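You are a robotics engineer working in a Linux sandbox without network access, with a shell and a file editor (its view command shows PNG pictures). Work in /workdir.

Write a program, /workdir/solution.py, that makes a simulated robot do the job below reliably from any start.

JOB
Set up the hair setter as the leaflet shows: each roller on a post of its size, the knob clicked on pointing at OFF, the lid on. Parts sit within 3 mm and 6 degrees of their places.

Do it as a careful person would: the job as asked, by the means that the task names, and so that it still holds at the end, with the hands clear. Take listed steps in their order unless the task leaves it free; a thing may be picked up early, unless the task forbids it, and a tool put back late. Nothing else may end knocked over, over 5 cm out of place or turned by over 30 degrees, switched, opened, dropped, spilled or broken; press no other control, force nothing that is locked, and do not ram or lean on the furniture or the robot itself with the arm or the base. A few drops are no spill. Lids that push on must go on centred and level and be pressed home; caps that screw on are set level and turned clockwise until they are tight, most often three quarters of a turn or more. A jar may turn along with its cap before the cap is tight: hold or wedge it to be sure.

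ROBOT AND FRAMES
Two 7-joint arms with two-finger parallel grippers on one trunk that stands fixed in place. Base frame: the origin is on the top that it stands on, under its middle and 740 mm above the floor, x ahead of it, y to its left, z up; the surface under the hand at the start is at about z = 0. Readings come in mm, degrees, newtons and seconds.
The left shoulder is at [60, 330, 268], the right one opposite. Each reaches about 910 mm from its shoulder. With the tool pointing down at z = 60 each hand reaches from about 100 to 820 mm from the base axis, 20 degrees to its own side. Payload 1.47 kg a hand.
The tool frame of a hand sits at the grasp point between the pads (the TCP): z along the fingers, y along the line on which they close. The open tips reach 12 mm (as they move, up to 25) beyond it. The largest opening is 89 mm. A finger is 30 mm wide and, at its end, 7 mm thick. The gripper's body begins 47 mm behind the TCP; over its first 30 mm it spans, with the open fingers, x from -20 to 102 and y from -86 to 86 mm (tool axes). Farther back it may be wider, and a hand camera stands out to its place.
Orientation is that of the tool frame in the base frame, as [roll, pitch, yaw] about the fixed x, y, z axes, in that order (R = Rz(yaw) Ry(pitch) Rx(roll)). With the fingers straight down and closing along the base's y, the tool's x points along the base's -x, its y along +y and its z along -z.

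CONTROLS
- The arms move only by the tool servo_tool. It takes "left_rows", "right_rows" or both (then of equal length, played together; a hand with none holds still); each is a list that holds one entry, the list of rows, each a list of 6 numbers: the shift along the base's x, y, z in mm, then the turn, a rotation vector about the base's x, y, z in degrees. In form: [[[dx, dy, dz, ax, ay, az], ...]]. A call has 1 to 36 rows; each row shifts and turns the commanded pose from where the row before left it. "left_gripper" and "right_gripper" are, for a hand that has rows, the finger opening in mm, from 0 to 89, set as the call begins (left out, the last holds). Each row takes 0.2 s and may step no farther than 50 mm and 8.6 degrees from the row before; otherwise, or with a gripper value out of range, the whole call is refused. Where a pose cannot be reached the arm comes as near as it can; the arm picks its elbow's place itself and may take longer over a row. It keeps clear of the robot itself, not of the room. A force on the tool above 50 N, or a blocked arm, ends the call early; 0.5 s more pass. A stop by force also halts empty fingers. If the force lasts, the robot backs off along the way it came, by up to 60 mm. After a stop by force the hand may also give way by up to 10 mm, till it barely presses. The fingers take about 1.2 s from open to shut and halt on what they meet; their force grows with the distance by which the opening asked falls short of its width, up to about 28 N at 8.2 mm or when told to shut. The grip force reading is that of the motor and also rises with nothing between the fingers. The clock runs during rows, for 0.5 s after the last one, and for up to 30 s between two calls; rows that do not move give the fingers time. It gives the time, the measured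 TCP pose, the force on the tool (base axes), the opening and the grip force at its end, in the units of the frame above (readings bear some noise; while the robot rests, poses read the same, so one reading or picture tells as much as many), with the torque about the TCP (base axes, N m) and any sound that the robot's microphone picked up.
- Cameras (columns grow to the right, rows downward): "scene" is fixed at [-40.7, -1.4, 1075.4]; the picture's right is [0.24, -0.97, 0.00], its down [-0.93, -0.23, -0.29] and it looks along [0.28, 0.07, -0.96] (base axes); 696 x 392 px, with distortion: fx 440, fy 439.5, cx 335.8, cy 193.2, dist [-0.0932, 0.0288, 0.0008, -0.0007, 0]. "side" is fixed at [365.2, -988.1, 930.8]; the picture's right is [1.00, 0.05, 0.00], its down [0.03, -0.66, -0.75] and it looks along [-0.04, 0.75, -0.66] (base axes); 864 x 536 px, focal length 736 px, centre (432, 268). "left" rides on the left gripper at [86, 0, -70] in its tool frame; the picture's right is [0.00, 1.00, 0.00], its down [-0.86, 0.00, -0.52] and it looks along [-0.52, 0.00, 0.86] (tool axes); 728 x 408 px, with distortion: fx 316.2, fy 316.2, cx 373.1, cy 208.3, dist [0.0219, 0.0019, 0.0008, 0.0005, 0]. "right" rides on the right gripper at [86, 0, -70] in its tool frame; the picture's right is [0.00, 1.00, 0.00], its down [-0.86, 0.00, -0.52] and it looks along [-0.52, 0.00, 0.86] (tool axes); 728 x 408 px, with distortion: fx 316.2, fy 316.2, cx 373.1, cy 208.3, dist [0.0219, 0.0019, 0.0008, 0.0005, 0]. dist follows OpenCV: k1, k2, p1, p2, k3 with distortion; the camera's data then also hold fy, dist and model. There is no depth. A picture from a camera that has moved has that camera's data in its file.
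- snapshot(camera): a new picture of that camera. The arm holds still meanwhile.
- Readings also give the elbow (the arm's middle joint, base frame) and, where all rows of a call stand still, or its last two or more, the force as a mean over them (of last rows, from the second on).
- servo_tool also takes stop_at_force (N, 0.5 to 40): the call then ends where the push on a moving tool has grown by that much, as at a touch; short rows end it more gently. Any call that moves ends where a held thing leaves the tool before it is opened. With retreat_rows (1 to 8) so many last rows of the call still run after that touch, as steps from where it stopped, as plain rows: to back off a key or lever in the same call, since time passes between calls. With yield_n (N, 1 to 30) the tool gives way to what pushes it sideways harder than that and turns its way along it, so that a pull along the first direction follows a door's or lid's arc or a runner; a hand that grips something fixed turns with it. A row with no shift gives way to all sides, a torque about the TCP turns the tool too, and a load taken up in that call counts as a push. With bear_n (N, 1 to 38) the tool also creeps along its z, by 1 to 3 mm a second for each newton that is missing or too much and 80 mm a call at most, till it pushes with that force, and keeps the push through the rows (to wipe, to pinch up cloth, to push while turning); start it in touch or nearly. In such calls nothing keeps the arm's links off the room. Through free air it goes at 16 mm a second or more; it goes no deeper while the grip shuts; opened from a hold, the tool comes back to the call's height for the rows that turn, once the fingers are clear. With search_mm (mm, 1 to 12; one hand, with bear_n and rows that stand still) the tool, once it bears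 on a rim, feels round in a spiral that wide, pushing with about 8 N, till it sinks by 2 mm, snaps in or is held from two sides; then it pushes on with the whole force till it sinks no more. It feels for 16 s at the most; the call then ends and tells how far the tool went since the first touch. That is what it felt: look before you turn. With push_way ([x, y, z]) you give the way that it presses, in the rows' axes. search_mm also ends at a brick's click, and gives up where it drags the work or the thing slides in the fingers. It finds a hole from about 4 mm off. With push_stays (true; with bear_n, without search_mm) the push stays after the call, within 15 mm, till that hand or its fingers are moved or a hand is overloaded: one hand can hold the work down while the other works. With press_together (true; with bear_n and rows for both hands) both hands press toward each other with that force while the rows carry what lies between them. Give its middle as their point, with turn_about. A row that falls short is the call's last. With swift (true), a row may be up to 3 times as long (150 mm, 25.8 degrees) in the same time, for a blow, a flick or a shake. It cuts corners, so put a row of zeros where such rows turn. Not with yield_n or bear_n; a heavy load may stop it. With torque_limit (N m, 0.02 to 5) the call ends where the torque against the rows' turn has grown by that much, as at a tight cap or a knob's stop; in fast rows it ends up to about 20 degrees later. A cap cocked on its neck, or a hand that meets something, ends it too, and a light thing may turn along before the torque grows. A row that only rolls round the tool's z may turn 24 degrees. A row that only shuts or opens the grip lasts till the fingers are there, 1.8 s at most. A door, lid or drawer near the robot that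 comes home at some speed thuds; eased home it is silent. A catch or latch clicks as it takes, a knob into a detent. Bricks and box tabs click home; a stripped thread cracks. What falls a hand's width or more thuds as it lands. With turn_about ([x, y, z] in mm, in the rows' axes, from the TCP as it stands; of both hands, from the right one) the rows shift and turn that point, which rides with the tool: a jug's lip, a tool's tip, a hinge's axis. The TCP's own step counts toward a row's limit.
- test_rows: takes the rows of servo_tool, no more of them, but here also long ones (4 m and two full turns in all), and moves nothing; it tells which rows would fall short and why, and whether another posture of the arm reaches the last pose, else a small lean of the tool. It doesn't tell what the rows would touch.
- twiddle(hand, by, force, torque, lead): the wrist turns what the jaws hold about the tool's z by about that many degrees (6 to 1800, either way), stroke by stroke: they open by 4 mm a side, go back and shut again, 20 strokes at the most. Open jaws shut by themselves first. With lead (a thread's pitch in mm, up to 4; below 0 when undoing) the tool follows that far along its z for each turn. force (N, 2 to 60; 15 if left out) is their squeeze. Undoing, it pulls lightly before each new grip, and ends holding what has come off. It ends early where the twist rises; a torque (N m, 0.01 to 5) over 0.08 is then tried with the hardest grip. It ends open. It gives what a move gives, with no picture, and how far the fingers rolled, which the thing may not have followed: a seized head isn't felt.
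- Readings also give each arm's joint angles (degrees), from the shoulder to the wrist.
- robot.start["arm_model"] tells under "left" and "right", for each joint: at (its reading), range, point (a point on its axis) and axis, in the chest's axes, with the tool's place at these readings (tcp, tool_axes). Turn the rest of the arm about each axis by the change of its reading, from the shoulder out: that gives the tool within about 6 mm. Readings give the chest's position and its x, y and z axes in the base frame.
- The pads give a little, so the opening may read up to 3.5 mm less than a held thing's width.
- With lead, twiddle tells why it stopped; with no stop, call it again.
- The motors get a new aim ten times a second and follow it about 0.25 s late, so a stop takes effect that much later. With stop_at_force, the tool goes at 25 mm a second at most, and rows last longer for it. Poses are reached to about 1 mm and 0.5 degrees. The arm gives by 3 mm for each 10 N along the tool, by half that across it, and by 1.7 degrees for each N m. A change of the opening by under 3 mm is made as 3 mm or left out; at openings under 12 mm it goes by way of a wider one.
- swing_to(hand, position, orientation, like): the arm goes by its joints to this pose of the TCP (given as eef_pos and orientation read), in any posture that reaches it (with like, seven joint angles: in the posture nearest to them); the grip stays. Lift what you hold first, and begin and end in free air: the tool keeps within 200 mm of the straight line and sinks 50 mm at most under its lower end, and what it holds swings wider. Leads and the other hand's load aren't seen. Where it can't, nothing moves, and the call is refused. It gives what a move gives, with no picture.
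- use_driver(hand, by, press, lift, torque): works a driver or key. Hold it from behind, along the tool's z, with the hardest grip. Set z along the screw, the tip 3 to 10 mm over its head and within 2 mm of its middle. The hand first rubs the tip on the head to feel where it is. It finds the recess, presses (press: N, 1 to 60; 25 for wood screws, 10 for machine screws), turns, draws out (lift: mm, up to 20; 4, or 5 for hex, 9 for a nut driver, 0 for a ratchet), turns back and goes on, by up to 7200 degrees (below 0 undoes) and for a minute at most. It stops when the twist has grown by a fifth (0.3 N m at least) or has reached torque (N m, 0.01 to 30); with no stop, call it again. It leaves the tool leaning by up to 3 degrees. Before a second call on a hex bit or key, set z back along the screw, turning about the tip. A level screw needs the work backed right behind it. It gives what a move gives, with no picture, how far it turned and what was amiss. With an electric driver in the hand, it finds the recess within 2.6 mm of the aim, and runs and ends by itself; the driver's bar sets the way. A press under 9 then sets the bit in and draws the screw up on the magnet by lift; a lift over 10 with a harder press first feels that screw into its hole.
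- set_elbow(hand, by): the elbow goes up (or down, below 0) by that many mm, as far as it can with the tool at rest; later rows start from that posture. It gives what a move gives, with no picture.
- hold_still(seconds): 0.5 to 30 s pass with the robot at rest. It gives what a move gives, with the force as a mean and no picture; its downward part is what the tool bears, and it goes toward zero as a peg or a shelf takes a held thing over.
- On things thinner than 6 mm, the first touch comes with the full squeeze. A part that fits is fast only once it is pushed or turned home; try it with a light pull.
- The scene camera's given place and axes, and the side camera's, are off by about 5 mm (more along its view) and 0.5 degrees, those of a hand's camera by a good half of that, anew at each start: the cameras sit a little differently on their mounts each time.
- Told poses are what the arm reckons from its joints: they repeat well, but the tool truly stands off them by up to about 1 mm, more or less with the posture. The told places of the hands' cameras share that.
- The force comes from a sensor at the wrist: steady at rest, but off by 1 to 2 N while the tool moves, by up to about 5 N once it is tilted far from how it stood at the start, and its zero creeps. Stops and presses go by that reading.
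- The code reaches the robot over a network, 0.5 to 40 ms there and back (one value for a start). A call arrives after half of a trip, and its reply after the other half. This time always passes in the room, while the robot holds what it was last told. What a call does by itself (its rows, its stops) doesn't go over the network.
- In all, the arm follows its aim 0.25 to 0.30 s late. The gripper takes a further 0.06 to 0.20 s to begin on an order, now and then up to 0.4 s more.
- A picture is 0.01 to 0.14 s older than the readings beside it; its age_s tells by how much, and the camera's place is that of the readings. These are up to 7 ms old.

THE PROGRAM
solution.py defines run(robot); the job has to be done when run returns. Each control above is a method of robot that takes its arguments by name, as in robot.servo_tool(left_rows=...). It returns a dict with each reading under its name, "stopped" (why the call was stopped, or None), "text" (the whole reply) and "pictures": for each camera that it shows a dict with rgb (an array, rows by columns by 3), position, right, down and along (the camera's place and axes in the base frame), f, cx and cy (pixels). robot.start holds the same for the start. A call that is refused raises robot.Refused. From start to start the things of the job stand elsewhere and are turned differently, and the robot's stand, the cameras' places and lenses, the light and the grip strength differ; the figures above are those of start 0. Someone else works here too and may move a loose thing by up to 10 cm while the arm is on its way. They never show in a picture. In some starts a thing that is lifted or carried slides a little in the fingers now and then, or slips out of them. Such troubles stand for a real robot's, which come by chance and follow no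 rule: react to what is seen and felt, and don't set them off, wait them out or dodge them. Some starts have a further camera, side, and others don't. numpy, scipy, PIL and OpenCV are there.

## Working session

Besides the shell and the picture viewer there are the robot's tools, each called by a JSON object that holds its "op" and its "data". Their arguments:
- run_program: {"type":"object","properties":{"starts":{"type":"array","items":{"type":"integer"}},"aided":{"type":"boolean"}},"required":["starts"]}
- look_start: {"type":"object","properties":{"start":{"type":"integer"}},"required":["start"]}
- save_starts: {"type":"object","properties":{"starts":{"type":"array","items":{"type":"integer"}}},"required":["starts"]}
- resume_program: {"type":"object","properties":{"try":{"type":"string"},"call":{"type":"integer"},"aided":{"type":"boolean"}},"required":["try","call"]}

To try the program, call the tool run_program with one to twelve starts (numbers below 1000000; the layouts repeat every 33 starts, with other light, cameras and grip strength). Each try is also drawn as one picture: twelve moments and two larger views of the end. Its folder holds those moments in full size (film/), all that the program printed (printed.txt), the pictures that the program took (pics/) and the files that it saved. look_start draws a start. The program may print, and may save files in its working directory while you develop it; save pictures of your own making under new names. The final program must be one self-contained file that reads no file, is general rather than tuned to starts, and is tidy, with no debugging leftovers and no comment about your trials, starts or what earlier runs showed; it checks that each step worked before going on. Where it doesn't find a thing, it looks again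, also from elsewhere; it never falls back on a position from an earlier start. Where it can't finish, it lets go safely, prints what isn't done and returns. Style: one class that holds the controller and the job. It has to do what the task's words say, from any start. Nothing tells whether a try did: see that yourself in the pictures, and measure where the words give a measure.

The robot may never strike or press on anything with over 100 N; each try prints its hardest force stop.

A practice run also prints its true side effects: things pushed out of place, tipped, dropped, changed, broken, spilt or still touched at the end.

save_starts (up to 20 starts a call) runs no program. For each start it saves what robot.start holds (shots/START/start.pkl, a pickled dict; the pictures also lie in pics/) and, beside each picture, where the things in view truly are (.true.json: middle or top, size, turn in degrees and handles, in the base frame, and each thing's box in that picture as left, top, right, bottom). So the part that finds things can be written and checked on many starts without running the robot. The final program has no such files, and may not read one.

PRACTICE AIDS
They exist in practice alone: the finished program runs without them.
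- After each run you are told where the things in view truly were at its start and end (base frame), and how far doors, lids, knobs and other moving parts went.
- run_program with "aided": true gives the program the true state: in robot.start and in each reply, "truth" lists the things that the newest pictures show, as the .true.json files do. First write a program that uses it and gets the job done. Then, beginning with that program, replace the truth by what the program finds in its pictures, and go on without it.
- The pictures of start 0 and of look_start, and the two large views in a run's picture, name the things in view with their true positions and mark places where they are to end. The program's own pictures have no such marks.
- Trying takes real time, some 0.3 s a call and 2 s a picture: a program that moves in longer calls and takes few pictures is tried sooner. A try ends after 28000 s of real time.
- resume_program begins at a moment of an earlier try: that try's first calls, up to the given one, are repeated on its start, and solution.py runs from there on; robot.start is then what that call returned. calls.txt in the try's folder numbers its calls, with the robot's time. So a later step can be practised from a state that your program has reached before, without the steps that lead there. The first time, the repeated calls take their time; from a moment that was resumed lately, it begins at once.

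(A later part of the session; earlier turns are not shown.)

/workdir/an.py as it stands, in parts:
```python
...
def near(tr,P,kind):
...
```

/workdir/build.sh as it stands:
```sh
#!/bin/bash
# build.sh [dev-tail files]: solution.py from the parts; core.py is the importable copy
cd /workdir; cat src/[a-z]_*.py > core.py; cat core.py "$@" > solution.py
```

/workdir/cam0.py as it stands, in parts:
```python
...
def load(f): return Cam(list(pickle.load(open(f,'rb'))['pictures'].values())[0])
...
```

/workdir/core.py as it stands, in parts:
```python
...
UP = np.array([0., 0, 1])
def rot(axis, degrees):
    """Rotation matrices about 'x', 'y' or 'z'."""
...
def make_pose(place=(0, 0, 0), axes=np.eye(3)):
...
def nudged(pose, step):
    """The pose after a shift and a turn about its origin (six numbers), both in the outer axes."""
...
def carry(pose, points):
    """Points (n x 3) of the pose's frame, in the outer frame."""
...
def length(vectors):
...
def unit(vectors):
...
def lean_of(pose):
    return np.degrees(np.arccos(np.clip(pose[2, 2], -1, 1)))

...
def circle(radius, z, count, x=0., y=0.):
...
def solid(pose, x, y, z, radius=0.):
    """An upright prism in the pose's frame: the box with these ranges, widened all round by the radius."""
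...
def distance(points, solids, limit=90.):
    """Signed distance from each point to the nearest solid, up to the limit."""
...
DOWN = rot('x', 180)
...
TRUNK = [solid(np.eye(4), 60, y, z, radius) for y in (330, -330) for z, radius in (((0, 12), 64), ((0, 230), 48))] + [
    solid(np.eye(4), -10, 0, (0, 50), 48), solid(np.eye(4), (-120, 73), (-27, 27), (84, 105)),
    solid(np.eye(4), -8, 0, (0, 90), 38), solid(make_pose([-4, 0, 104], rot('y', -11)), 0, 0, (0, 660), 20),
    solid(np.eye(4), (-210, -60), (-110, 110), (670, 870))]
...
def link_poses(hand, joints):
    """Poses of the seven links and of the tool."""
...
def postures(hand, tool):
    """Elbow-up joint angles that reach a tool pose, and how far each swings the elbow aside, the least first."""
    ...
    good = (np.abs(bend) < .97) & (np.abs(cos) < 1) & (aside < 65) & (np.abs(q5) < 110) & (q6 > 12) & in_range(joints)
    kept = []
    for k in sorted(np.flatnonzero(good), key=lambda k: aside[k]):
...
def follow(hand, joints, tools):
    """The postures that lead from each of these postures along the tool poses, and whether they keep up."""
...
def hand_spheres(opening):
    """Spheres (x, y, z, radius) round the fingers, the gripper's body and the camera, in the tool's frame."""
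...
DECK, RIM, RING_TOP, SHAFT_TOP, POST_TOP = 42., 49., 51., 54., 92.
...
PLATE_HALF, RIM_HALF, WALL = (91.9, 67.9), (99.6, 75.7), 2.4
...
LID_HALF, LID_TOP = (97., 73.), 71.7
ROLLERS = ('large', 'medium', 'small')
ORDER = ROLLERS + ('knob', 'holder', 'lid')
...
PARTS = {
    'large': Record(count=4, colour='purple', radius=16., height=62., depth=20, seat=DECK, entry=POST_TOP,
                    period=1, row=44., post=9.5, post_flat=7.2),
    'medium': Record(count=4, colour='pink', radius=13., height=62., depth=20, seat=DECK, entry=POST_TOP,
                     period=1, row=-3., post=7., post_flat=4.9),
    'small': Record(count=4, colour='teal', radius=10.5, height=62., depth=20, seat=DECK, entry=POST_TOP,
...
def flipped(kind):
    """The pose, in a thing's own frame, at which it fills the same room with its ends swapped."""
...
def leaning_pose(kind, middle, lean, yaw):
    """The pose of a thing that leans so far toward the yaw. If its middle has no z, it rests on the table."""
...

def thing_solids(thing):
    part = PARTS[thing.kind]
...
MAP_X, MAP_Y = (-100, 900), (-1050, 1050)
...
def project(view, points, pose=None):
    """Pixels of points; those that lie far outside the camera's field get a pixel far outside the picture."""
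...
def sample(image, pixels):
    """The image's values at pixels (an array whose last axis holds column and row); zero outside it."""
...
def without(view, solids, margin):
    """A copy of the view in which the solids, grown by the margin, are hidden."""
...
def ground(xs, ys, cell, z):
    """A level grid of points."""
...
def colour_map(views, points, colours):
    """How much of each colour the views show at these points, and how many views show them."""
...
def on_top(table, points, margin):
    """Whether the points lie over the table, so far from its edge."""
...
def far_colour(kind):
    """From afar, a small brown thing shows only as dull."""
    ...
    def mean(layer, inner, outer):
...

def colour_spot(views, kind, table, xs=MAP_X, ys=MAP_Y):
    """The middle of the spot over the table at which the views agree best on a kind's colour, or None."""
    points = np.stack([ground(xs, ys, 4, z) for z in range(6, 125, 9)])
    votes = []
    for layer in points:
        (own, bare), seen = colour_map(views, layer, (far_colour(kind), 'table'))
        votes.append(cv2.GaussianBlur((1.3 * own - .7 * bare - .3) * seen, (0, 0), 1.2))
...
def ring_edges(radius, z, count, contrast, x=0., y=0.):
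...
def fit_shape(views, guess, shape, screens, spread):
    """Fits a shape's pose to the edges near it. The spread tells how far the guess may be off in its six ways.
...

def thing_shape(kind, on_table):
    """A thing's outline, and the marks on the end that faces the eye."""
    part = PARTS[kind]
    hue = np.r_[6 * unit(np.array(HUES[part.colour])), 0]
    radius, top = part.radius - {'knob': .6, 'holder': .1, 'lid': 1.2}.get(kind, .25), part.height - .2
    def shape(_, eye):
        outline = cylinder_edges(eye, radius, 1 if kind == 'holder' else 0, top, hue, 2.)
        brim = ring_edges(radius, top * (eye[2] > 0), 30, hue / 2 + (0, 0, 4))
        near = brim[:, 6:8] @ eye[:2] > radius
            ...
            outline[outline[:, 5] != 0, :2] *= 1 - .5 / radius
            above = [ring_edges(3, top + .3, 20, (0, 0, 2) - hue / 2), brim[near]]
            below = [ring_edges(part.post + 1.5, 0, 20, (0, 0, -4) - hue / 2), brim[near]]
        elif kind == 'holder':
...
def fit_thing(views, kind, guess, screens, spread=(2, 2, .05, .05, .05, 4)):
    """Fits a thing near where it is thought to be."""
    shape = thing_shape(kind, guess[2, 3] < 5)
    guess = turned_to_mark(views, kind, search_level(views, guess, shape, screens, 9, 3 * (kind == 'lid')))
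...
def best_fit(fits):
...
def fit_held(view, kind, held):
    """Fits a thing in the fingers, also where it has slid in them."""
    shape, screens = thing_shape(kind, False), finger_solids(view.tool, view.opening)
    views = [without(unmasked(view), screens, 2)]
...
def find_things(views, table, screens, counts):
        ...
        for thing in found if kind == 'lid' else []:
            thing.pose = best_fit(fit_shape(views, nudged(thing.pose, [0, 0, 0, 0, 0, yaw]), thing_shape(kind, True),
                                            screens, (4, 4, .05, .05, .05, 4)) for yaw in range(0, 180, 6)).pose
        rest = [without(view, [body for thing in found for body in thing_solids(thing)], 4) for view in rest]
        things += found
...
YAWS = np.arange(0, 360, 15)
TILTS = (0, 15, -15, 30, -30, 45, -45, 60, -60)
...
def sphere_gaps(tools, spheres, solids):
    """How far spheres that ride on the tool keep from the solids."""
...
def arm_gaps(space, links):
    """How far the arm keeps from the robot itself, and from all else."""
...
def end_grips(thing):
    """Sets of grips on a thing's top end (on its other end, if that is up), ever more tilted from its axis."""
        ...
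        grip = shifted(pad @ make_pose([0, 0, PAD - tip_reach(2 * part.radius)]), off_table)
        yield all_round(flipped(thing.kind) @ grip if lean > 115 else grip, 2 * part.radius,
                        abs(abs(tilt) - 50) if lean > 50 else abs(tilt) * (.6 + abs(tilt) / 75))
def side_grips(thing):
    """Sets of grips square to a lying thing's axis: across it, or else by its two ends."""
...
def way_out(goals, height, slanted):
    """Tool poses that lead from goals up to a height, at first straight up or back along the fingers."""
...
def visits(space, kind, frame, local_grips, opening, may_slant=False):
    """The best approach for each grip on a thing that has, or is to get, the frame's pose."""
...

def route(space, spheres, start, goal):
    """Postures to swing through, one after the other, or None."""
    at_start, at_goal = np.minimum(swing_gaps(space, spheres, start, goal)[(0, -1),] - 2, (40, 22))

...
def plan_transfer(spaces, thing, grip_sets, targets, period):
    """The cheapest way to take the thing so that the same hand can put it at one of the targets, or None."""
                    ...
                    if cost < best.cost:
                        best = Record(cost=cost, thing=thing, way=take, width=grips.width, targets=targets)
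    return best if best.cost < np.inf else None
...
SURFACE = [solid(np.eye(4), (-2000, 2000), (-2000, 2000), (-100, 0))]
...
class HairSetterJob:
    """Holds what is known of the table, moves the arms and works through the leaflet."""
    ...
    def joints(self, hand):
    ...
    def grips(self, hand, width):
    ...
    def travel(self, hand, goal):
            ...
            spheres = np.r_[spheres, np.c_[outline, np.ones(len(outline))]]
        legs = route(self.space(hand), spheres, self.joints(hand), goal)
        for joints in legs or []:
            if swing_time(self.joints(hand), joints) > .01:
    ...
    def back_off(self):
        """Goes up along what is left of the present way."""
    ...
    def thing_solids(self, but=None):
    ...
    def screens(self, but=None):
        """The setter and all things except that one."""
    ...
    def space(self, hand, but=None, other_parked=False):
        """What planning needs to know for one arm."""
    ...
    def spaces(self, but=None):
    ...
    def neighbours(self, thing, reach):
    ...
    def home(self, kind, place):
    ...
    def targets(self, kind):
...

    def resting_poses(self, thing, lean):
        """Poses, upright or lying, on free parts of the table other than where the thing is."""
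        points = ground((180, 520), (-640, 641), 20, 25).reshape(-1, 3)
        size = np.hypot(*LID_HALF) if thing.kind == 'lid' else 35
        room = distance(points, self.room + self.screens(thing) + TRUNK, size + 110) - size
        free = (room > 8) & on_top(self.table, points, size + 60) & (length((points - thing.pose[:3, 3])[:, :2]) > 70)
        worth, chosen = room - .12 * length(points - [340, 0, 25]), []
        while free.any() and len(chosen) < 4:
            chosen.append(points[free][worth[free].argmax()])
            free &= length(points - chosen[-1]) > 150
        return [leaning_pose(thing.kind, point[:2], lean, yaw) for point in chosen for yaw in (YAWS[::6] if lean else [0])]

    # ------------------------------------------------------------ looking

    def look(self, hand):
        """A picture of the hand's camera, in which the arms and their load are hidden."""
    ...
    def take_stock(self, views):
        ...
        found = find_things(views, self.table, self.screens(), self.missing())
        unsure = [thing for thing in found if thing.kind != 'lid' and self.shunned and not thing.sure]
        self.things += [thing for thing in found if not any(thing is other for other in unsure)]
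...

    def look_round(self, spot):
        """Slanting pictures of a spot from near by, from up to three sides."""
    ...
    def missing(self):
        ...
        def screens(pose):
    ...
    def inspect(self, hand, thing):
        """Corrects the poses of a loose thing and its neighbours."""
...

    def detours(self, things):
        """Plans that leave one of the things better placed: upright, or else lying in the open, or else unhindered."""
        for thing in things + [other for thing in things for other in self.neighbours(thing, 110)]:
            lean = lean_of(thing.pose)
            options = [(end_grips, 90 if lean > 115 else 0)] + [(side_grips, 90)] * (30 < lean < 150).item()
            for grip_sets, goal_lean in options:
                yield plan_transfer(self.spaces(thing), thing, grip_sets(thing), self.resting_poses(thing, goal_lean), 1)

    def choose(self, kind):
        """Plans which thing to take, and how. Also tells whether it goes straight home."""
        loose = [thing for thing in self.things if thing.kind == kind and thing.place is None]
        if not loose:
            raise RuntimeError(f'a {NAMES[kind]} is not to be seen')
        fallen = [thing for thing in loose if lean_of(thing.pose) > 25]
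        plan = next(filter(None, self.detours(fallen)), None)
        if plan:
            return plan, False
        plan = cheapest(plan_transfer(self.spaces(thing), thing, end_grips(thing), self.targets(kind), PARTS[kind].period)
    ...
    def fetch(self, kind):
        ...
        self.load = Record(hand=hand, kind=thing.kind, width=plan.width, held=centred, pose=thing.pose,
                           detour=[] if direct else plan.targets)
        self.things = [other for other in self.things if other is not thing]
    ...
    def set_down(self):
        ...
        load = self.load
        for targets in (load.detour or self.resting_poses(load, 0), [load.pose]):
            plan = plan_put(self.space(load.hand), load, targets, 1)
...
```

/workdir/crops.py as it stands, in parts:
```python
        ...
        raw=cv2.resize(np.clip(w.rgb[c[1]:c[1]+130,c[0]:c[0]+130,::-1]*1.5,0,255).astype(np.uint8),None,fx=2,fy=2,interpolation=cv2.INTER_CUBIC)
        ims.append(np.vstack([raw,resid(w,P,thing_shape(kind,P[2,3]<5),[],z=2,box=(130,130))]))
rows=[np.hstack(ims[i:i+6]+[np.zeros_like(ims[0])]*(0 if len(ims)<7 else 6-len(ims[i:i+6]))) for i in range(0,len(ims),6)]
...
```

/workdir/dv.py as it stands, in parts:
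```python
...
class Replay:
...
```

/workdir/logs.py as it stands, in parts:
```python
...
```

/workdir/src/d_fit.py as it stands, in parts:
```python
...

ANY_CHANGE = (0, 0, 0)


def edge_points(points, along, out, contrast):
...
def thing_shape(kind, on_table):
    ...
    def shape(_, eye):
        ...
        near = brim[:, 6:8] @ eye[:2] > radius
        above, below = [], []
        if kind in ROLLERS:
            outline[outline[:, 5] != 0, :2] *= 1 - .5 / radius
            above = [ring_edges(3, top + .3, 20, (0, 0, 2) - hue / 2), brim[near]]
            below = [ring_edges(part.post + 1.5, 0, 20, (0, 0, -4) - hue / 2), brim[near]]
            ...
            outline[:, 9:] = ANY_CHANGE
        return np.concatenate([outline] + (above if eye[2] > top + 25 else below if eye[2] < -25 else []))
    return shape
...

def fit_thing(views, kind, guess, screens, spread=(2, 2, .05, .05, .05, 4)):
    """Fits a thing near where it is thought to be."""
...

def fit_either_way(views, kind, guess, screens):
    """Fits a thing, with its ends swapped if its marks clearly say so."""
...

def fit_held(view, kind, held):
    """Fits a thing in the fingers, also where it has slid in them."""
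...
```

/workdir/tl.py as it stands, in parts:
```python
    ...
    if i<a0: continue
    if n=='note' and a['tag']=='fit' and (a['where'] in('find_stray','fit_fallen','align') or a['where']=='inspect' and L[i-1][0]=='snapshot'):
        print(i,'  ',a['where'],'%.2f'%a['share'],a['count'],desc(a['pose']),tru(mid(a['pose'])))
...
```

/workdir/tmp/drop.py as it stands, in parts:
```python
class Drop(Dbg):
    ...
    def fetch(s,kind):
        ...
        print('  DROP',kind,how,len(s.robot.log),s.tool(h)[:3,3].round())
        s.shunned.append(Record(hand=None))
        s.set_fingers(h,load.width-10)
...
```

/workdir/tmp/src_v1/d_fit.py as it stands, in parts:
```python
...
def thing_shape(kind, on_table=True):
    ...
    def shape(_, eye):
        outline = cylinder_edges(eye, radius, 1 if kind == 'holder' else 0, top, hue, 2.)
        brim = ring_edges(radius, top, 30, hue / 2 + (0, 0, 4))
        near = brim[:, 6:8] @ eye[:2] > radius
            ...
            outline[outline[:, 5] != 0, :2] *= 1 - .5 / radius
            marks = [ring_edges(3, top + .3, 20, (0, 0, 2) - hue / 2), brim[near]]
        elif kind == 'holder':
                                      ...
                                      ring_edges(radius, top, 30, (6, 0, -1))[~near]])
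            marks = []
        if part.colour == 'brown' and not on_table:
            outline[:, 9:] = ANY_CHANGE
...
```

```bash
cd /workdir && export OMP_NUM_THREADS=1 && cat >> dv.py <<'E'
def job_at(d,idx):
    L=rawlog(d); j=HairSetterJob(Replay(L))
    for i,(n,a,v,_) in enumerate(L[:idx+1]):
        if n=='note' and 'job' in a: vars(j).update(a['job'])
        if 'left_eef_pos' in v: j.state=v
    return j
E
cat > tmp/d3.py <<'E'
import sys,time; sys.path.insert(0,'/workdir')
from dv import *
j=job_at('016_start3',996); t=[t for t in j.things if t.kind=='knob'][0]; print(t.pose)
sp=j.spaces(t)[1]; tg=j.resting_poses(t,0)
for tilt,g in zip(TILTS,end_grips(t)):
    S=hand_spheres(44)
    print(tilt,g.poses[0,:3,3],'fit',sphere_gaps(g.poses,S,thing_solids(Record(kind='knob',pose=np.eye(4)))).max().round(1),'table',sphere_gaps(t.pose@g.poses,S,SURFACE).max().round(1),sum(map(bool,visits(sp,'knob',t.pose,g.poses,44,True))),
      'put',sphere_gaps(g.poses,hand_spheres(36),SURFACE).max().round(1),[sum(map(bool,visits(sp,'knob',x,g.poses,36))) for x in tg])
E
python tmp/d3.py; python tl.py 016_start8 knob 1040 1075 | cut -c1-150; python - <<'E'
from dv import *
j=job_at('016_start8',1071); print([t.pose for t in j.things if t.kind=='knob'])
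E
```

```text
[[  -0.   -0.   -1.  469.]
 [   0.   -1.    0. -440.]
 [  -1.    0.    0.   15.]
 [   0.    0.    0.    1.]]
0 [ 0.    0.   29.67] fit 6.8 table -45.4 0 put 5.4 [0, 0, 0, 23]
15 [-8.87  0.   31.71] fit 6.5 table -39.4 0 put 5.2 [6, 11, 0, 20]
-15 [ 8.87  0.   31.71] fit 6.5 table -20.6 0 put 5.2 [6, 11, 0, 20]
30 [-13.33   0.    32.87] fit 6.5 table -27.9 0 put 5.6 [10, 12, 0, 18]
-30 [13.33  0.   32.87] fit 6.5 table 4.6 0 put 5.6 [9, 10, 0, 18]
45 [-16.05   0.    32.05] fit 7.0 table -1.0 0 put 5.6 [6, 12, 1, 18]
-45 [16.05  0.   32.05] fit 7.0 table 5.2 0 put -0.0 [0, 0, 0, 0]
60 [-16.87   0.    29.33] fit 6.6 table 5.3 0 put 5.2 [1, 11, 0, 15]
-60 [16.87  0.   29.33] fit 6.6 table 5.3 0 put -34.3 [0, 0, 0, 0]
1041    inspect 1.00 85 [ 259.7 -245.6    9. ] lean 0 to -106 true [261.0, -246.0, 9.0] tilt 0 yaw 70.0
1043 l 20.0 29.6 [ 260.1 -245.8   31. ] z [ 0.  0. -1.] [ 0.  0. -0.] true [261.0, -246.0, 9.0] tilt 0 yaw 70.0
1068    fit_fallen 0.20 12 [-108.4  515.6   15. ] lean 90 to 2 true [277.0, -214.0, 15.0] tilt 89 yaw -41.0
1069    find_stray 0.39 23 [-114.9  507.5   17.5] lean 64 to 95 true [277.0, -214.0, 15.0] tilt 89 yaw -41.0
[array([[  -0.47,    0.88,    0.  ,  276.58],
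       [  -0.88,   -0.47,   -0.  , -215.46],
       [  -0.  ,   -0.  ,    1.  ,    0.  ],
       [   0.  ,    0.  ,    0.  ,    1.  ]])]
```

```bash
cd /workdir && export OMP_NUM_THREADS=1 && cat > tmp/d3.py <<'E'
import sys,time; sys.path.insert(0,'/workdir')
from dv import *
j=job_at('016_start3',996); t=[t for t in j.things if t.kind=='knob'][0]
sp=j.spaces(t)[1]; tg=j.resting_poses(t,0); print([x[:2,3] for x in tg])
for tilt,g in list(zip(TILTS,end_grips(t)))[-2:]:
    S=hand_spheres(44); G=t.pose@g.poses; k=G[:,2,2].argmin(); print(G[k])
    for sl in (0,1):
        P=way_out(G[k:k+1],200,sl); print(sphere_gaps(P,S,sp.solids+TRUNK)); q,a=postures('right',G[k]); print(q,a)
        if len(q):
            tr,ok=follow('right',q,P[0][(0,3,4,6,7),]); print(ok,tr[:,-1],arm_gaps(sp,link_poses('right',tr)))
E
python tmp/d3.py
```

```text
[array([340., 360.]), array([ 260., -380.]), array([480., 440.]), array([ 400., -460.])]
[[  -0.87    0.      0.5   439.67]
 [   0.      1.      0.   -440.  ]
 [  -0.5     0.     -0.87   31.87]
 [   0.      0.      0.      1.  ]]
[[ 5.28 15.28 25.28 40.28 46.   46.   46.   46.  ]]
[] []
[[ 5.28 13.94 22.6  35.59 46.   46.   46.   46.  ]]
[] []
[[   0.87   -0.      0.5   439.67]
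 [  -0.     -1.     -0.   -440.  ]
 [   0.5    -0.     -0.87   31.87]
 [   0.      0.      0.      1.  ]]
[[ 5.28 15.28 25.28 40.28 46.   46.   46.   46.  ]]
[] []
[[ 5.28 13.94 22.6  35.59 46.   46.   46.   46.  ]]
[] []
```

```bash
cd /workdir && export OMP_NUM_THREADS=1 && cat > tmp/d4.py <<'E'
import sys,time; sys.path.insert(0,'/workdir')
from dv import *
import inspect
src=inspect.getsource(postures).replace("    kept = []","    k=np.flatnonzero((np.abs(cos)<1)&(aside<80)&(q6>0)); print(np.c_[joints,aside,cos,bend][k][::max(1,len(k)//12)])\n    kept = []")
exec(src)
postures('right',make_pose([439.67,-440,31.87],rot('z',0)@DOWN@rot('y',30)))
postures('right',make_pose([439.67,-440,31.87],rot('z',0)@DOWN@rot('y',20)))
E
python tmp/d4.py
```

```text
[[ -57.88   13.68   42.34  141.25  151.31    0.13 -170.      9.17    0.23   -0.47]
 [ -50.55   11.84   36.82  142.73  143.08    1.55 -159.      7.07    0.31   -0.5 ]
 [ -37.01    9.76   24.86  144.52  135.09    3.73 -148.      4.09    0.39   -0.52]
 [  -8.43    8.26   -2.42  146.56  127.55    7.19 -137.      0.35    0.47   -0.55]
 [  33.96   10.64  -43.8   148.81  120.94   12.88 -126.      7.34    0.55   -0.59]
 [  60.37   20.21  -69.4   151.18  116.22   22.57 -115.     18.87    0.62   -0.62]
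 [  71.81   37.84  -79.92  153.62  114.88   38.22 -104.     37.2     0.63   -0.65]
 [-112.37   48.04   73.07  151.38 -115.97   23.58   59.     45.98   -0.62   -0.62]
 [-105.41   36.86   67.84  148.99 -120.48   13.48   70.     34.02   -0.56   -0.59]
 [ -98.78   30.39   62.76  146.74 -126.98    7.54   81.     26.85   -0.48   -0.56]
 [ -92.82   26.5    58.44  144.67 -134.47    3.95   92.     22.4    -0.39   -0.53]
 [ -87.61   23.99   55.04  142.86 -142.44    1.69  103.     19.48   -0.31   -0.5 ]
 [ -83.08   22.23   52.49  141.35 -150.65    0.23  114.     17.47   -0.24   -0.48]]
[[ 62.6   23.06 -70.4  149.89  89.02  22.42 -87.    21.66   1.    -0.6 ]
 [ 41.39  11.85 -48.57 150.38  82.02  10.67 -85.     8.86   0.94  -0.61]
 [ 24.44   9.06 -31.52 150.86  78.34   6.89 -83.     4.73   0.88  -0.61]
 [  8.89   7.89 -15.98 151.34  75.25   4.56 -81.     2.17   0.83  -0.62]
 [ -4.39   7.46  -2.78 151.81  72.42   2.92 -79.     0.36   0.77  -0.63]
 [-15.13   7.38   7.82 152.27  69.74   1.68 -77.     1.     0.72  -0.63]
 [-23.61   7.48  16.13 152.72  67.14   0.7  -75.     2.07   0.67  -0.64]
 [-80.93  15.36  48.46 153.07 -65.18   0.08  30.    11.49  -0.63  -0.64]
 [-82.78  16.15  50.11 152.62 -67.73   0.91  32.    12.38  -0.68  -0.64]
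 [-84.93  17.13  52.08 152.16 -70.34   1.93  34.    13.49  -0.73  -0.63]
 [-87.44  18.39  54.44 151.7  -73.05   3.25  36.    14.93  -0.78  -0.63]
 [-90.41  20.08  57.31 151.23 -75.93   5.02  38.    16.86  -0.84  -0.62]
 [-94.05  22.56  60.89 150.75 -79.11   7.58  40.    19.66  -0.9   -0.61]
 [-98.88  26.89  65.74 150.26 -83.03  11.96  42.    24.44  -0.95  -0.61]]
```

```bash
cd /workdir && export OMP_NUM_THREADS=1 && python - <<'E'
from sub import *
sub('d_fit','''def thing_shape(kind, on_table):
    """A thing's outline, and the marks on the end that faces the eye."""
    part = PARTS[kind]
''','''def thing_shape(kind, pose):
    """The outline of a thing in about this pose, and the marks on the end that faces the eye."""
    part, on_table = PARTS[kind], pose[2, 3] < 5
''')
sub('d_fit','''        brim = ring_edges(radius, top * (eye[2] > 0), 30, hue / 2 + (0, 0, 4))''','''        brim = ring_edges(radius, top, 30, hue / 2 + (0, 0, 4))''')
sub('d_fit','''(0, 0, 2) - hue / 2), brim[near]]''','''(0, 0, 2) - hue / 2), brim[near & (lean_of(pose) < 30)]]''')
sub('d_fit','''[ring_edges(part.post + 1.5, 0, 20, (0, 0, -4) - hue / 2), brim[near]]''','''[ring_edges(part.post + 1, 0, 20, (0, 0, -4) - hue / 2)]''')
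sub('d_fit','thing_shape(kind, guess[2, 3] < 5)','thing_shape(kind, guess)')
sub('d_fit','thing_shape(kind, False), finger','thing_shape(kind, view.tool @ held), finger')
sub('d_fit','''            thing.pose = best_fit(fit_shape(views, nudged(thing.pose, [0, 0, 0, 0, 0, yaw]), thing_shape(kind, True),
                                            screens, (4, 4, .05, .05, .05, 4)) for yaw in range(0, 180, 6)).pose
''','''            thing.pose = best_fit(fit_shape(views, pose, thing_shape(kind, pose), screens, (4, 4, .05, .05, .05, 4))
                                  for pose in thing.pose @ make_pose(axes=rot('z', np.arange(0, 180, 6)))).pose
''')
# routes
sub('e_plan','''def route(space, spheres, start, goal):
    """Postures to swing through, one after the other, or None."""''','''def route(space, spheres, start, goal, margins):
    """Postures to swing through, one after the other, with these margins to the robot and to all else; or None."""''')
sub('e_plan','- 2, (40, 22))','- 2, margins)')
sub('f_job','''        legs = route(self.space(hand), spheres, self.joints(hand), goal)
''','''        task = self.space(hand), spheres, self.joints(hand), goal
        legs = route(*task, (40, 22)) or route(*task, (22, 16))
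''')
between('f_job','    def resting_poses(','    # ------------------------------------------------------------ looking','''    def resting_poses(self, thing, lean):
        """Poses, upright or lying, on free parts of the table; none of them is much like the thing's present one."""
        points = ground((180, 520), (-640, 641), 20, 25).reshape(-1, 3)
        size = np.hypot(*LID_HALF) if thing.kind == 'lid' else 35
        room = distance(points, self.room + self.screens(thing) + TRUNK, size + 110) - size
        differs = (length((points - thing.pose[:3, 3])[:, :2]) > 70) | (abs(lean - lean_of(thing.pose)) > 25)
        free = (room > 8) & on_top(self.table, points, size + 60) & differs
        worth, chosen = room - .12 * length(points - [340, 0, 25]), []
        while free.any() and len(chosen) < 5:
            chosen.append(points[free][worth[free].argmax()])
            free &= length(points - chosen[-1]) > 150
        return [leaning_pose(thing.kind, point[:2], lean, yaw)
                for point in chosen for yaw in (YAWS[::6] if lean else [0])]

''')
between('f_job','    def detours(','    def choose(','''    def detours(self, things):
        """Plans that leave one of the things better placed: upright, or lying where it can be stood up, or free."""
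        for thing in things + [other for thing in things for other in self.neighbours(thing, 110)]:
            spaces, upright, lean = self.spaces(thing), self.resting_poses(thing, 0), lean_of(thing.pose)

            def standing_up(stage):
                return plan_transfer(spaces, stage, end_grips(stage), upright, 1)
            if lean < 115:
                yield standing_up(thing)
            grip_sets = [*end_grips(thing)] * (lean >= 115) + [*side_grips(thing)] * (30 < lean < 150)
            lying = self.resting_poses(thing, 90)
            while plan := plan_transfer(spaces, thing, grip_sets, lying, 1):
                if standing_up(Record(kind=thing.kind, pose=plan.target)):
                    yield plan
                lying = [pose for pose in lying if pose is not plan.target]

''')
sub('e_plan','width=grips.width, targets=targets)','width=grips.width, target=target)')
sub('f_job','detour=[] if direct else plan.targets)','detour=[] if direct else [plan.target])')
sub('f_job','''        for targets in (load.detour or self.resting_poses(load, 0), [load.pose]):''','''        for targets in (load.detour, self.resting_poses(load, 0), [load.pose]):''')
sub('a_geom','''    return np.degrees(np.arccos(np.clip(pose[2, 2], -1, 1)))''','''    return float(np.degrees(np.arccos(np.clip(pose[2, 2], -1, 1))))''')
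sub('e_plan','if lean > 115 else grip','if lean >= 115 else grip')
E
sed -i 's/thing_shape(kind,P\[2,3\]<5)/thing_shape(kind,P)/' crops.py; python --version
./build.sh; cat > tmp/d5.py <<'E'
import sys,time; sys.path.insert(0,'/workdir')
from dv import *
for d,i,k in (('016_start3',996,'knob'),('016_start5',150,'large'),('016_start3',101,'large'),('016_start5',96,'large')):
    j=job_at(d,i); t=time.time(); p,direct=j.choose(k); print(d,time.time()-t,p.thing.kind,p.way.hand,p.width,p.target[:3,3],p.target[:3,2],p.way.path[0,:3,2])
# direction of lying rollers
for d in ('016_start3','016_start5','016_start7','016_start8'):
    L=rawlog(d); out=[]
    for i,(n,a,v,_) in enumerate(L):
        if n=='note' and a['tag']=='fit' and a['where']=='inspect' and L[i-1][0]=='snapshot' and lean_of(a['pose'])>50 and a['share']>.5:
            j,(w,)=at(L,[i-1]); k=a['kind']; f=fit_thing([w],k,a['pose'],[]); g=fit_thing([w],k,a['pose']@flipped(k),[])
            out.append(f"{i}{k[0]} {(np.linalg.inv(f.pose)@w.pose)[2,3]:.0f} {f.share:.2f} {f.merit-g.merit}")
    print(d,' | '.join(out))
E
python tmp/d5.py
```

```text
Python 3.13.15
016_start3 3.5440220832824707 knob right 30.0 [ 400. -451.   15.] [-0. -1.  0.] [-0.  0. -1.]
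016_start5 13.704858541488647 large right 32.0 [500. -31.  16.] [0. 1. 0.] [ 0.  0. -1.]
016_start3 2.407379150390625 small left 21.0 [260. 520.   0.] [0. 0. 1.] [-0. -0. -1.]
016_start5 13.538180828094482 large left 62.0 [500. -31.  16.] [0. 1. 0.] [ 0. -0. -1.]
016_start3 131l 138 0.95 36 | 139l 120 0.94 36 | 147l 120 0.95 40 | 167l 48 1.00 0 | 216l -58 0.89 22 | 221l -58 0.79 2 | 240l 172 1.00 31 | 245l 170 0.95 40 | 482m 33 1.00 0 | 493m 31 0.94 2 | 517m 170 0.99 23 | 522m 171 0.93 40 | 735s 51 1.00 0 | 741s 52 0.99 0 | 929k -252 0.97 22 | 935k -294 1.00 26 | 941k -158 0.90 38 | 959k 10 1.00 0 | 963k 9 0.89 0 | 979k -80 0.92 22 | 983k -79 0.98 26 | 999k -80 0.95 24 | 1003k -80 0.97 26 | 1019k -79 0.92 22 | 1023k -80 0.98 26 | 1039k -80 0.92 24 | 1043k -81 1.00 26 | 1147k -80 1.00 20 | 1151k -81 1.00 24 | 1167k -79 0.92 24 | 1171k -80 1.00 26
016_start5 97l 31 1.00 0 | 107l 32 0.97 0 | 129l -31 0.85 24 | 135l -32 0.83 20 | 155l 93 0.83 2 | 161l 92 0.93 42 | 179l 92 0.80 14 | 185l 92 0.95 40 | 203l 94 0.79 12 | 209l 93 0.94 36 | 227l 93 0.86 18 | 233l 92 0.95 40 | 251l 93 0.74 2 | 257l 91 0.95 42 | 275l 93 0.88 24 | 281l 92 0.95 38 | 332l 114 0.95 32 | 338l 113 0.95 40 | 356l 113 0.96 40 | 361l 113 0.95 40 | 378l 116 0.96 42 | 383l 112 0.95 40
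016_start7 102l 51 1.00 4 | 112l 49 0.99 0 | 379m -33 0.80 16 | 389m -33 0.81 10 | 411m 167 1.00 3 | 419m 166 0.93 38 | 630s -75 0.86 40 | 637s -75 0.83 16 | 659s 162 1.00 0 | 665s 165 0.98 40
016_start8 114l -59 0.86 24 | 125l -59 0.83 14 | 148l -59 0.87 16 | 160l -58 0.86 22 | 184l -59 0.84 16 | 197l -59 0.87 22 | 223l 49 0.99 0 | 228l 50 0.98 0 | 453m -55 0.85 4 | 461m -54 0.76 4 | 481m 53 1.00 0 | 489m 51 0.96 0 | 703s -77 0.93 8 | 709s -75 0.83 14 | 730s 51 1.00 0 | 736s 49 1.00 0 | 801s 116 0.88 16 | 807s 117 0.97 40 | 825s 167 1.00 0 | 832s 168 0.96 40 | 985s 51 1.00 0 | 989s 50 0.99 0
```

```bash
cd /workdir && export OMP_NUM_THREADS=1 && cat > tmp/d6.py <<'E'
import sys,time; sys.path.insert(0,'/workdir')
from dv import *
def m(view,kind,end):
    part=PARTS[kind]; facing=unit(view.pose[:3,3]-carry(end,[UP*part.height])[0])@end[:3,2]
    if facing<.12: return ''
    mid,ring=(sample(view.layers,project(view,carry(end,circle(r,part.height,12))))[:,2] for r in (1.5,part.radius-2.5))
    return f'{facing:.2f}:{mid.mean()-np.median(ring):+.2f}'
for d in ('016_start3','016_start5','016_start7','016_start8'):
    L=rawlog(d); out=[]; c=0
    for i,(n,a,v,_) in enumerate(L):
        if n=='note' and a['tag']=='fit' and a['where']=='inspect' and L[i-1][0]=='snapshot' and a['share']>.5 and a['kind'] in ROLLERS:
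            if lean_of(a['pose'])<50:
                c+=1
                if c%7: continue
            j,(w,)=at(L,[i-1]); k=a['kind']; f=fit_thing([w],k,a['pose'],[]); t,b=m(w,k,f.pose),m(w,k,f.pose@flipped(k))
            if t or b: out.append(f"{i}{k[0]}{'U' if lean_of(f.pose)<50 else ''} "+('T'+t if t else 'B'+b))
    print(d,' | '.join(out))
E
python tmp/d6.py
```

```text
016_start3 131l T0.29:+0.52 | 139l T0.22:+0.47 | 147l T0.43:+0.69 | 216l B0.22:-1.46 | 221l B0.44:-0.95 | 240l T0.48:+0.62 | 245l T0.85:+0.72 | 295lU T0.92:+0.67 | 432mU T0.79:+0.30 | 517m T0.47:+0.27 | 522m T0.84:+0.32 | 654mU T0.73:+0.38 | 798sU T0.79:+0.75
016_start5 129l B0.12:-0.28 | 135l B0.26:-0.41 | 155l T0.12:+0.12 | 161l T0.25:+0.51 | 185l T0.25:+0.55 | 203l T0.12:+0.22 | 209l T0.26:+0.60 | 227l T0.12:+0.32 | 233l T0.24:+0.49 | 251l T0.12:+0.15 | 257l T0.25:+0.52 | 275l T0.12:+0.21 | 281l T0.25:+0.55 | 332l T0.20:+0.30 | 338l T0.39:+0.62 | 356l T0.20:+0.31 | 361l T0.40:+0.60 | 378l T0.21:+0.29 | 383l T0.39:+0.62
016_start7 212lU T0.93:+0.63 | 379m B0.13:-0.30 | 389m B0.27:-0.64 | 411m T0.46:+0.00 | 419m T0.83:+0.37 | 451mU T0.79:+0.35 | 582sU T0.93:+0.56 | 630s B0.28:-0.90 | 637s B0.53:-0.87 | 659s T0.44:+0.00 | 665s T0.82:+0.74 | 754sU T0.78:+0.73
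016_start8 114l B0.22:-1.27 | 125l B0.44:-0.98 | 148l B0.22:-1.22 | 160l B0.43:-0.75 | 184l B0.22:-1.15 | 197l B0.43:-0.88 | 319lU T0.93:+0.57 | 453m B0.21:-0.94 | 461m B0.41:-0.68 | 519mU T0.79:+0.27 | 703s B0.28:-1.15 | 709s B0.51:-1.07 | 754sU T0.92:+0.73 | 801s T0.20:+0.35 | 807s T0.40:+0.68 | 825s T0.45:+0.00 | 832s T0.82:+0.72 | 919sU T0.79:+0.56
```

```bash
cd /workdir && export OMP_NUM_THREADS=1 && python - <<'E'
from sub import *
sub('d_fit','''        above, below = [], []
''','''        marks = []
''')
sub('d_fit','''            below = [ring_edges(part.post + 1, 0, 20, (0, 0, -4) - hue / 2)]
''','')
sub('d_fit','''(above if eye[2] > top + 25 else below if eye[2] < -25 else []))''','''(marks if eye[2] > top + 25 else []))''')
sub('d_fit','and the marks on the end that faces the eye.','and the marks on its top.')
s=open('src/d_fit.py').read().replace('            above = [','            marks = ['); open('src/d_fit.py','w').write(s)
between('d_fit','def fit_either_way(','def fit_held(','''def dot_light(views, kind, pose):
    """How much brighter the middle of a roller's top shows than its brim. Its other end has a dark bore there."""
    part, total = PARTS[kind], 0
    rings = carry(pose, [circle(radius, part.height, 12) for radius in (1.5, part.radius - 2.5)])
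    for view in [view for view in views if unit(view.pose[:3, 3] - rings[0, 0]) @ pose[:3, 2] > .15]:
        pixels = project(view, rings)
        middle, brim = np.median(sample(view.layers, pixels)[..., 2], 1)
        total += (middle - brim) * sample(view.free, pixels).min()
    return total


def fit_either_way(views, kind, guess, screens, spread=RESTING):
    """Fits a thing, with its ends swapped if its marks clearly say so."""
    fit = fit_thing(views, kind, guess, screens, spread)
    if kind == 'lid':
        return fit
    other = fit_thing(views, kind, fit.pose @ flipped(kind), screens, spread)
    if kind in ROLLERS:
        return other if dot_light(views, kind, other.pose) > dot_light(views, kind, fit.pose) + .15 else fit
    return other if other.merit > fit.merit + 10 else fit


def fit_fallen(views, kind, spot, screens):
    """Fits a thing at a spot: as resting on the table in any way, or else as leaning anyhow."""
    def best(middle, stances, spread):
        fits = [fit_thing(views, kind, leaning_pose(kind, middle, *stance), screens, spread) for stance in stances]
        return fit_either_way(views, kind, best_fit(fits).pose, screens, spread)
    fit = best(spot[:2], [(0, 0), (180, 0)] + [(90, yaw) for yaw in range(0, 360, 15)], RESTING)
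    if is_sound(fit, .8):
        return fit
    free = best(spot, [(lean, yaw) for lean in range(0, 181, 18)
                       for yaw in np.linspace(0, 360, int(20 * np.sin(np.radians(lean))) + 2)[1:]], ANYHOW)
    return free if free.merit > fit.merit + .2 * free.count else fit


''')
sub('d_fit','spread=(2, 2, .05, .05, .05, 4)):','spread=RESTING):')
sub('d_fit','''ANY_CHANGE = (0, 0, 0)
''','''ANY_CHANGE = (0, 0, 0)
RESTING, ANYHOW = (2, 2, .05, .05, .05, 4), (5, 5, 5, 10, 10, 10)
''')
sub('c_vision','''def colour_spot(views, kind, table, xs=MAP_X, ys=MAP_Y):
    """The middle of the spot over the table at which the views agree best on a kind's colour, or None."""
''','''def colour_spot(views, kind, table, near=None):
    """The spot over the table, or near a point, at which the views agree best on a kind's colour; or None."""
    xs, ys = (MAP_X, MAP_Y) if near is None else near[:2, None] + (-90, 90)
    colour = far_colour(kind) if near is None else PARTS[kind].colour
''')
sub('c_vision',"colour_map(views, layer, (far_colour(kind), 'table'))","colour_map(views, layer, (colour, 'table'))")
between('f_job','''        unsure = [thing for thing in found''','    def look_round(','''        unsure = [thing for thing in found if self.doubts(thing)]
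        self.things += [thing for thing in found if not self.doubts(thing)]
        unsure = [thing for thing in unsure if not self.examine(thing.kind, thing.pose[:3, 3])]
        for kind in ORDER:
            while self.missing()[kind] and self.find_stray(views, kind):
                pass
        for thing in unsure:
            if self.missing()[thing.kind] and distance(carry(thing.pose, [10 * UP]), self.thing_solids())[0] > 8:
                self.things.append(thing)
        return leaflet and not any(self.missing().values())

    def doubts(self, thing):
        """Whether, after a setback, a thing that seems to stand needs a closer look."""
        return thing.kind != 'lid' and any(not thing.sure or length((way.path[0] - thing.pose)[:2, 3]) < 25
                                           for way in self.shunned)

    def find_stray(self, views, kind):
        """Looks for a thing that doesn't stand on the table: at its places, then anywhere. Tells if it found one."""
        known = self.screens() if PARTS[kind].colour == 'brown' else self.thing_solids()
        rest = [without(view, known, 4) for view in views]
        for pose in self.targets(kind):
            if shows_at(rest if kind in ROLLERS else views, kind, pose):
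                self.things.append(Record(kind=kind, pose=pose, place=None))
                return True
        spots = [colour_spot(rest, kind, self.table)] + [self.home(kind, 0)[:3, 3]] * bool(self.shunned)
        return any(self.examine(kind, spot) for spot in spots if spot is not None and kind != 'lid')

    def examine(self, kind, spot):
        """Adds the thing of this kind that is near a spot, however it lies. Tells whether there is one."""
        views = self.look_round(spot)
        known = self.thing_solids() + ([plate_solid(self.setter)] if PARTS[kind].colour == 'brown' else [])
        spot = colour_spot([without(view, known, 4) for view in views], kind, self.table, spot) if views else None
        if spot is None or not is_sound(fit := fit_fallen(views, kind, spot, self.screens() + TRUNK)):
            return False
        self.things.append(Record(kind=kind, pose=fit.pose, place=None))
        return True

''')
sub('b_things','''def thing_solids(''','''def plate_solid(pose):
    """The brown plate with its posts."""
    return solid(pose, (-PLATE_HALF[0], PLATE_HALF[0]), (-PLATE_HALF[1], PLATE_HALF[1]), (DECK, POST_TOP))


def thing_solids(''')
E
sed -i "s/s.shunned.append(Record(hand=None))/s.shunned.append(Record(hand=None,path=[load.pose]))/" tmp/drop.py
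sed -i "s/('find_stray','fit_fallen','align')/('examine','fit_fallen','align')/" tl.py
cat > tmp/cfg.py <<'E'
Drop.drops={'large':'D','medium':'C','small':'D','knob':'C','holder':'C','lid':'D'}
E
./build.sh rec.py dbg_tail.py tmp/drop.py tmp/cfg.py; python fake.py 6
```

```text
6 cpu 44 swings 49 89s l l l15 l15 l l15 l15 l30 l r r r30 l15 l l15 r 
```

```bash
cd /workdir && cat >> tmp/cfg.py <<'E'
class Skip(Drop):
    skip=()
    def steps_left(s): return [k for k in super().steps_left() if k not in s.skip]
    def finish(s):
        if s.steps_left() and not s.load: print('  GAVE UP',s.steps_left()[0],len(s.robot.log)); s.skip+=(s.steps_left()[0],); s.back_off(); s.way=None; s.shunned=[]; s.lifted=True; s.work()
        else: super().finish()
    lifted=False
    def move(s,hand,goals,*a,**k):
        if s.lifted and _sys._getframe(1).f_code.co_name=='work': return
        super().move(hand,goals,*a,**k)
    def missing(s): return {k:0 if k in s.skip else n for k,n in super().missing().items()}
Dbg=Skip
_print=print; _last=[None,0]
def print(*a):
    t=' '.join(map(str,a))
    if 'survey at' in t or 'without progress' in t: return
    if t!=_last[0]: _print(t)
    _last[0]=t
E
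./build.sh rec.py dbg_tail.py tmp/drop.py tmp/cfg.py
```

```text
(no output)
```

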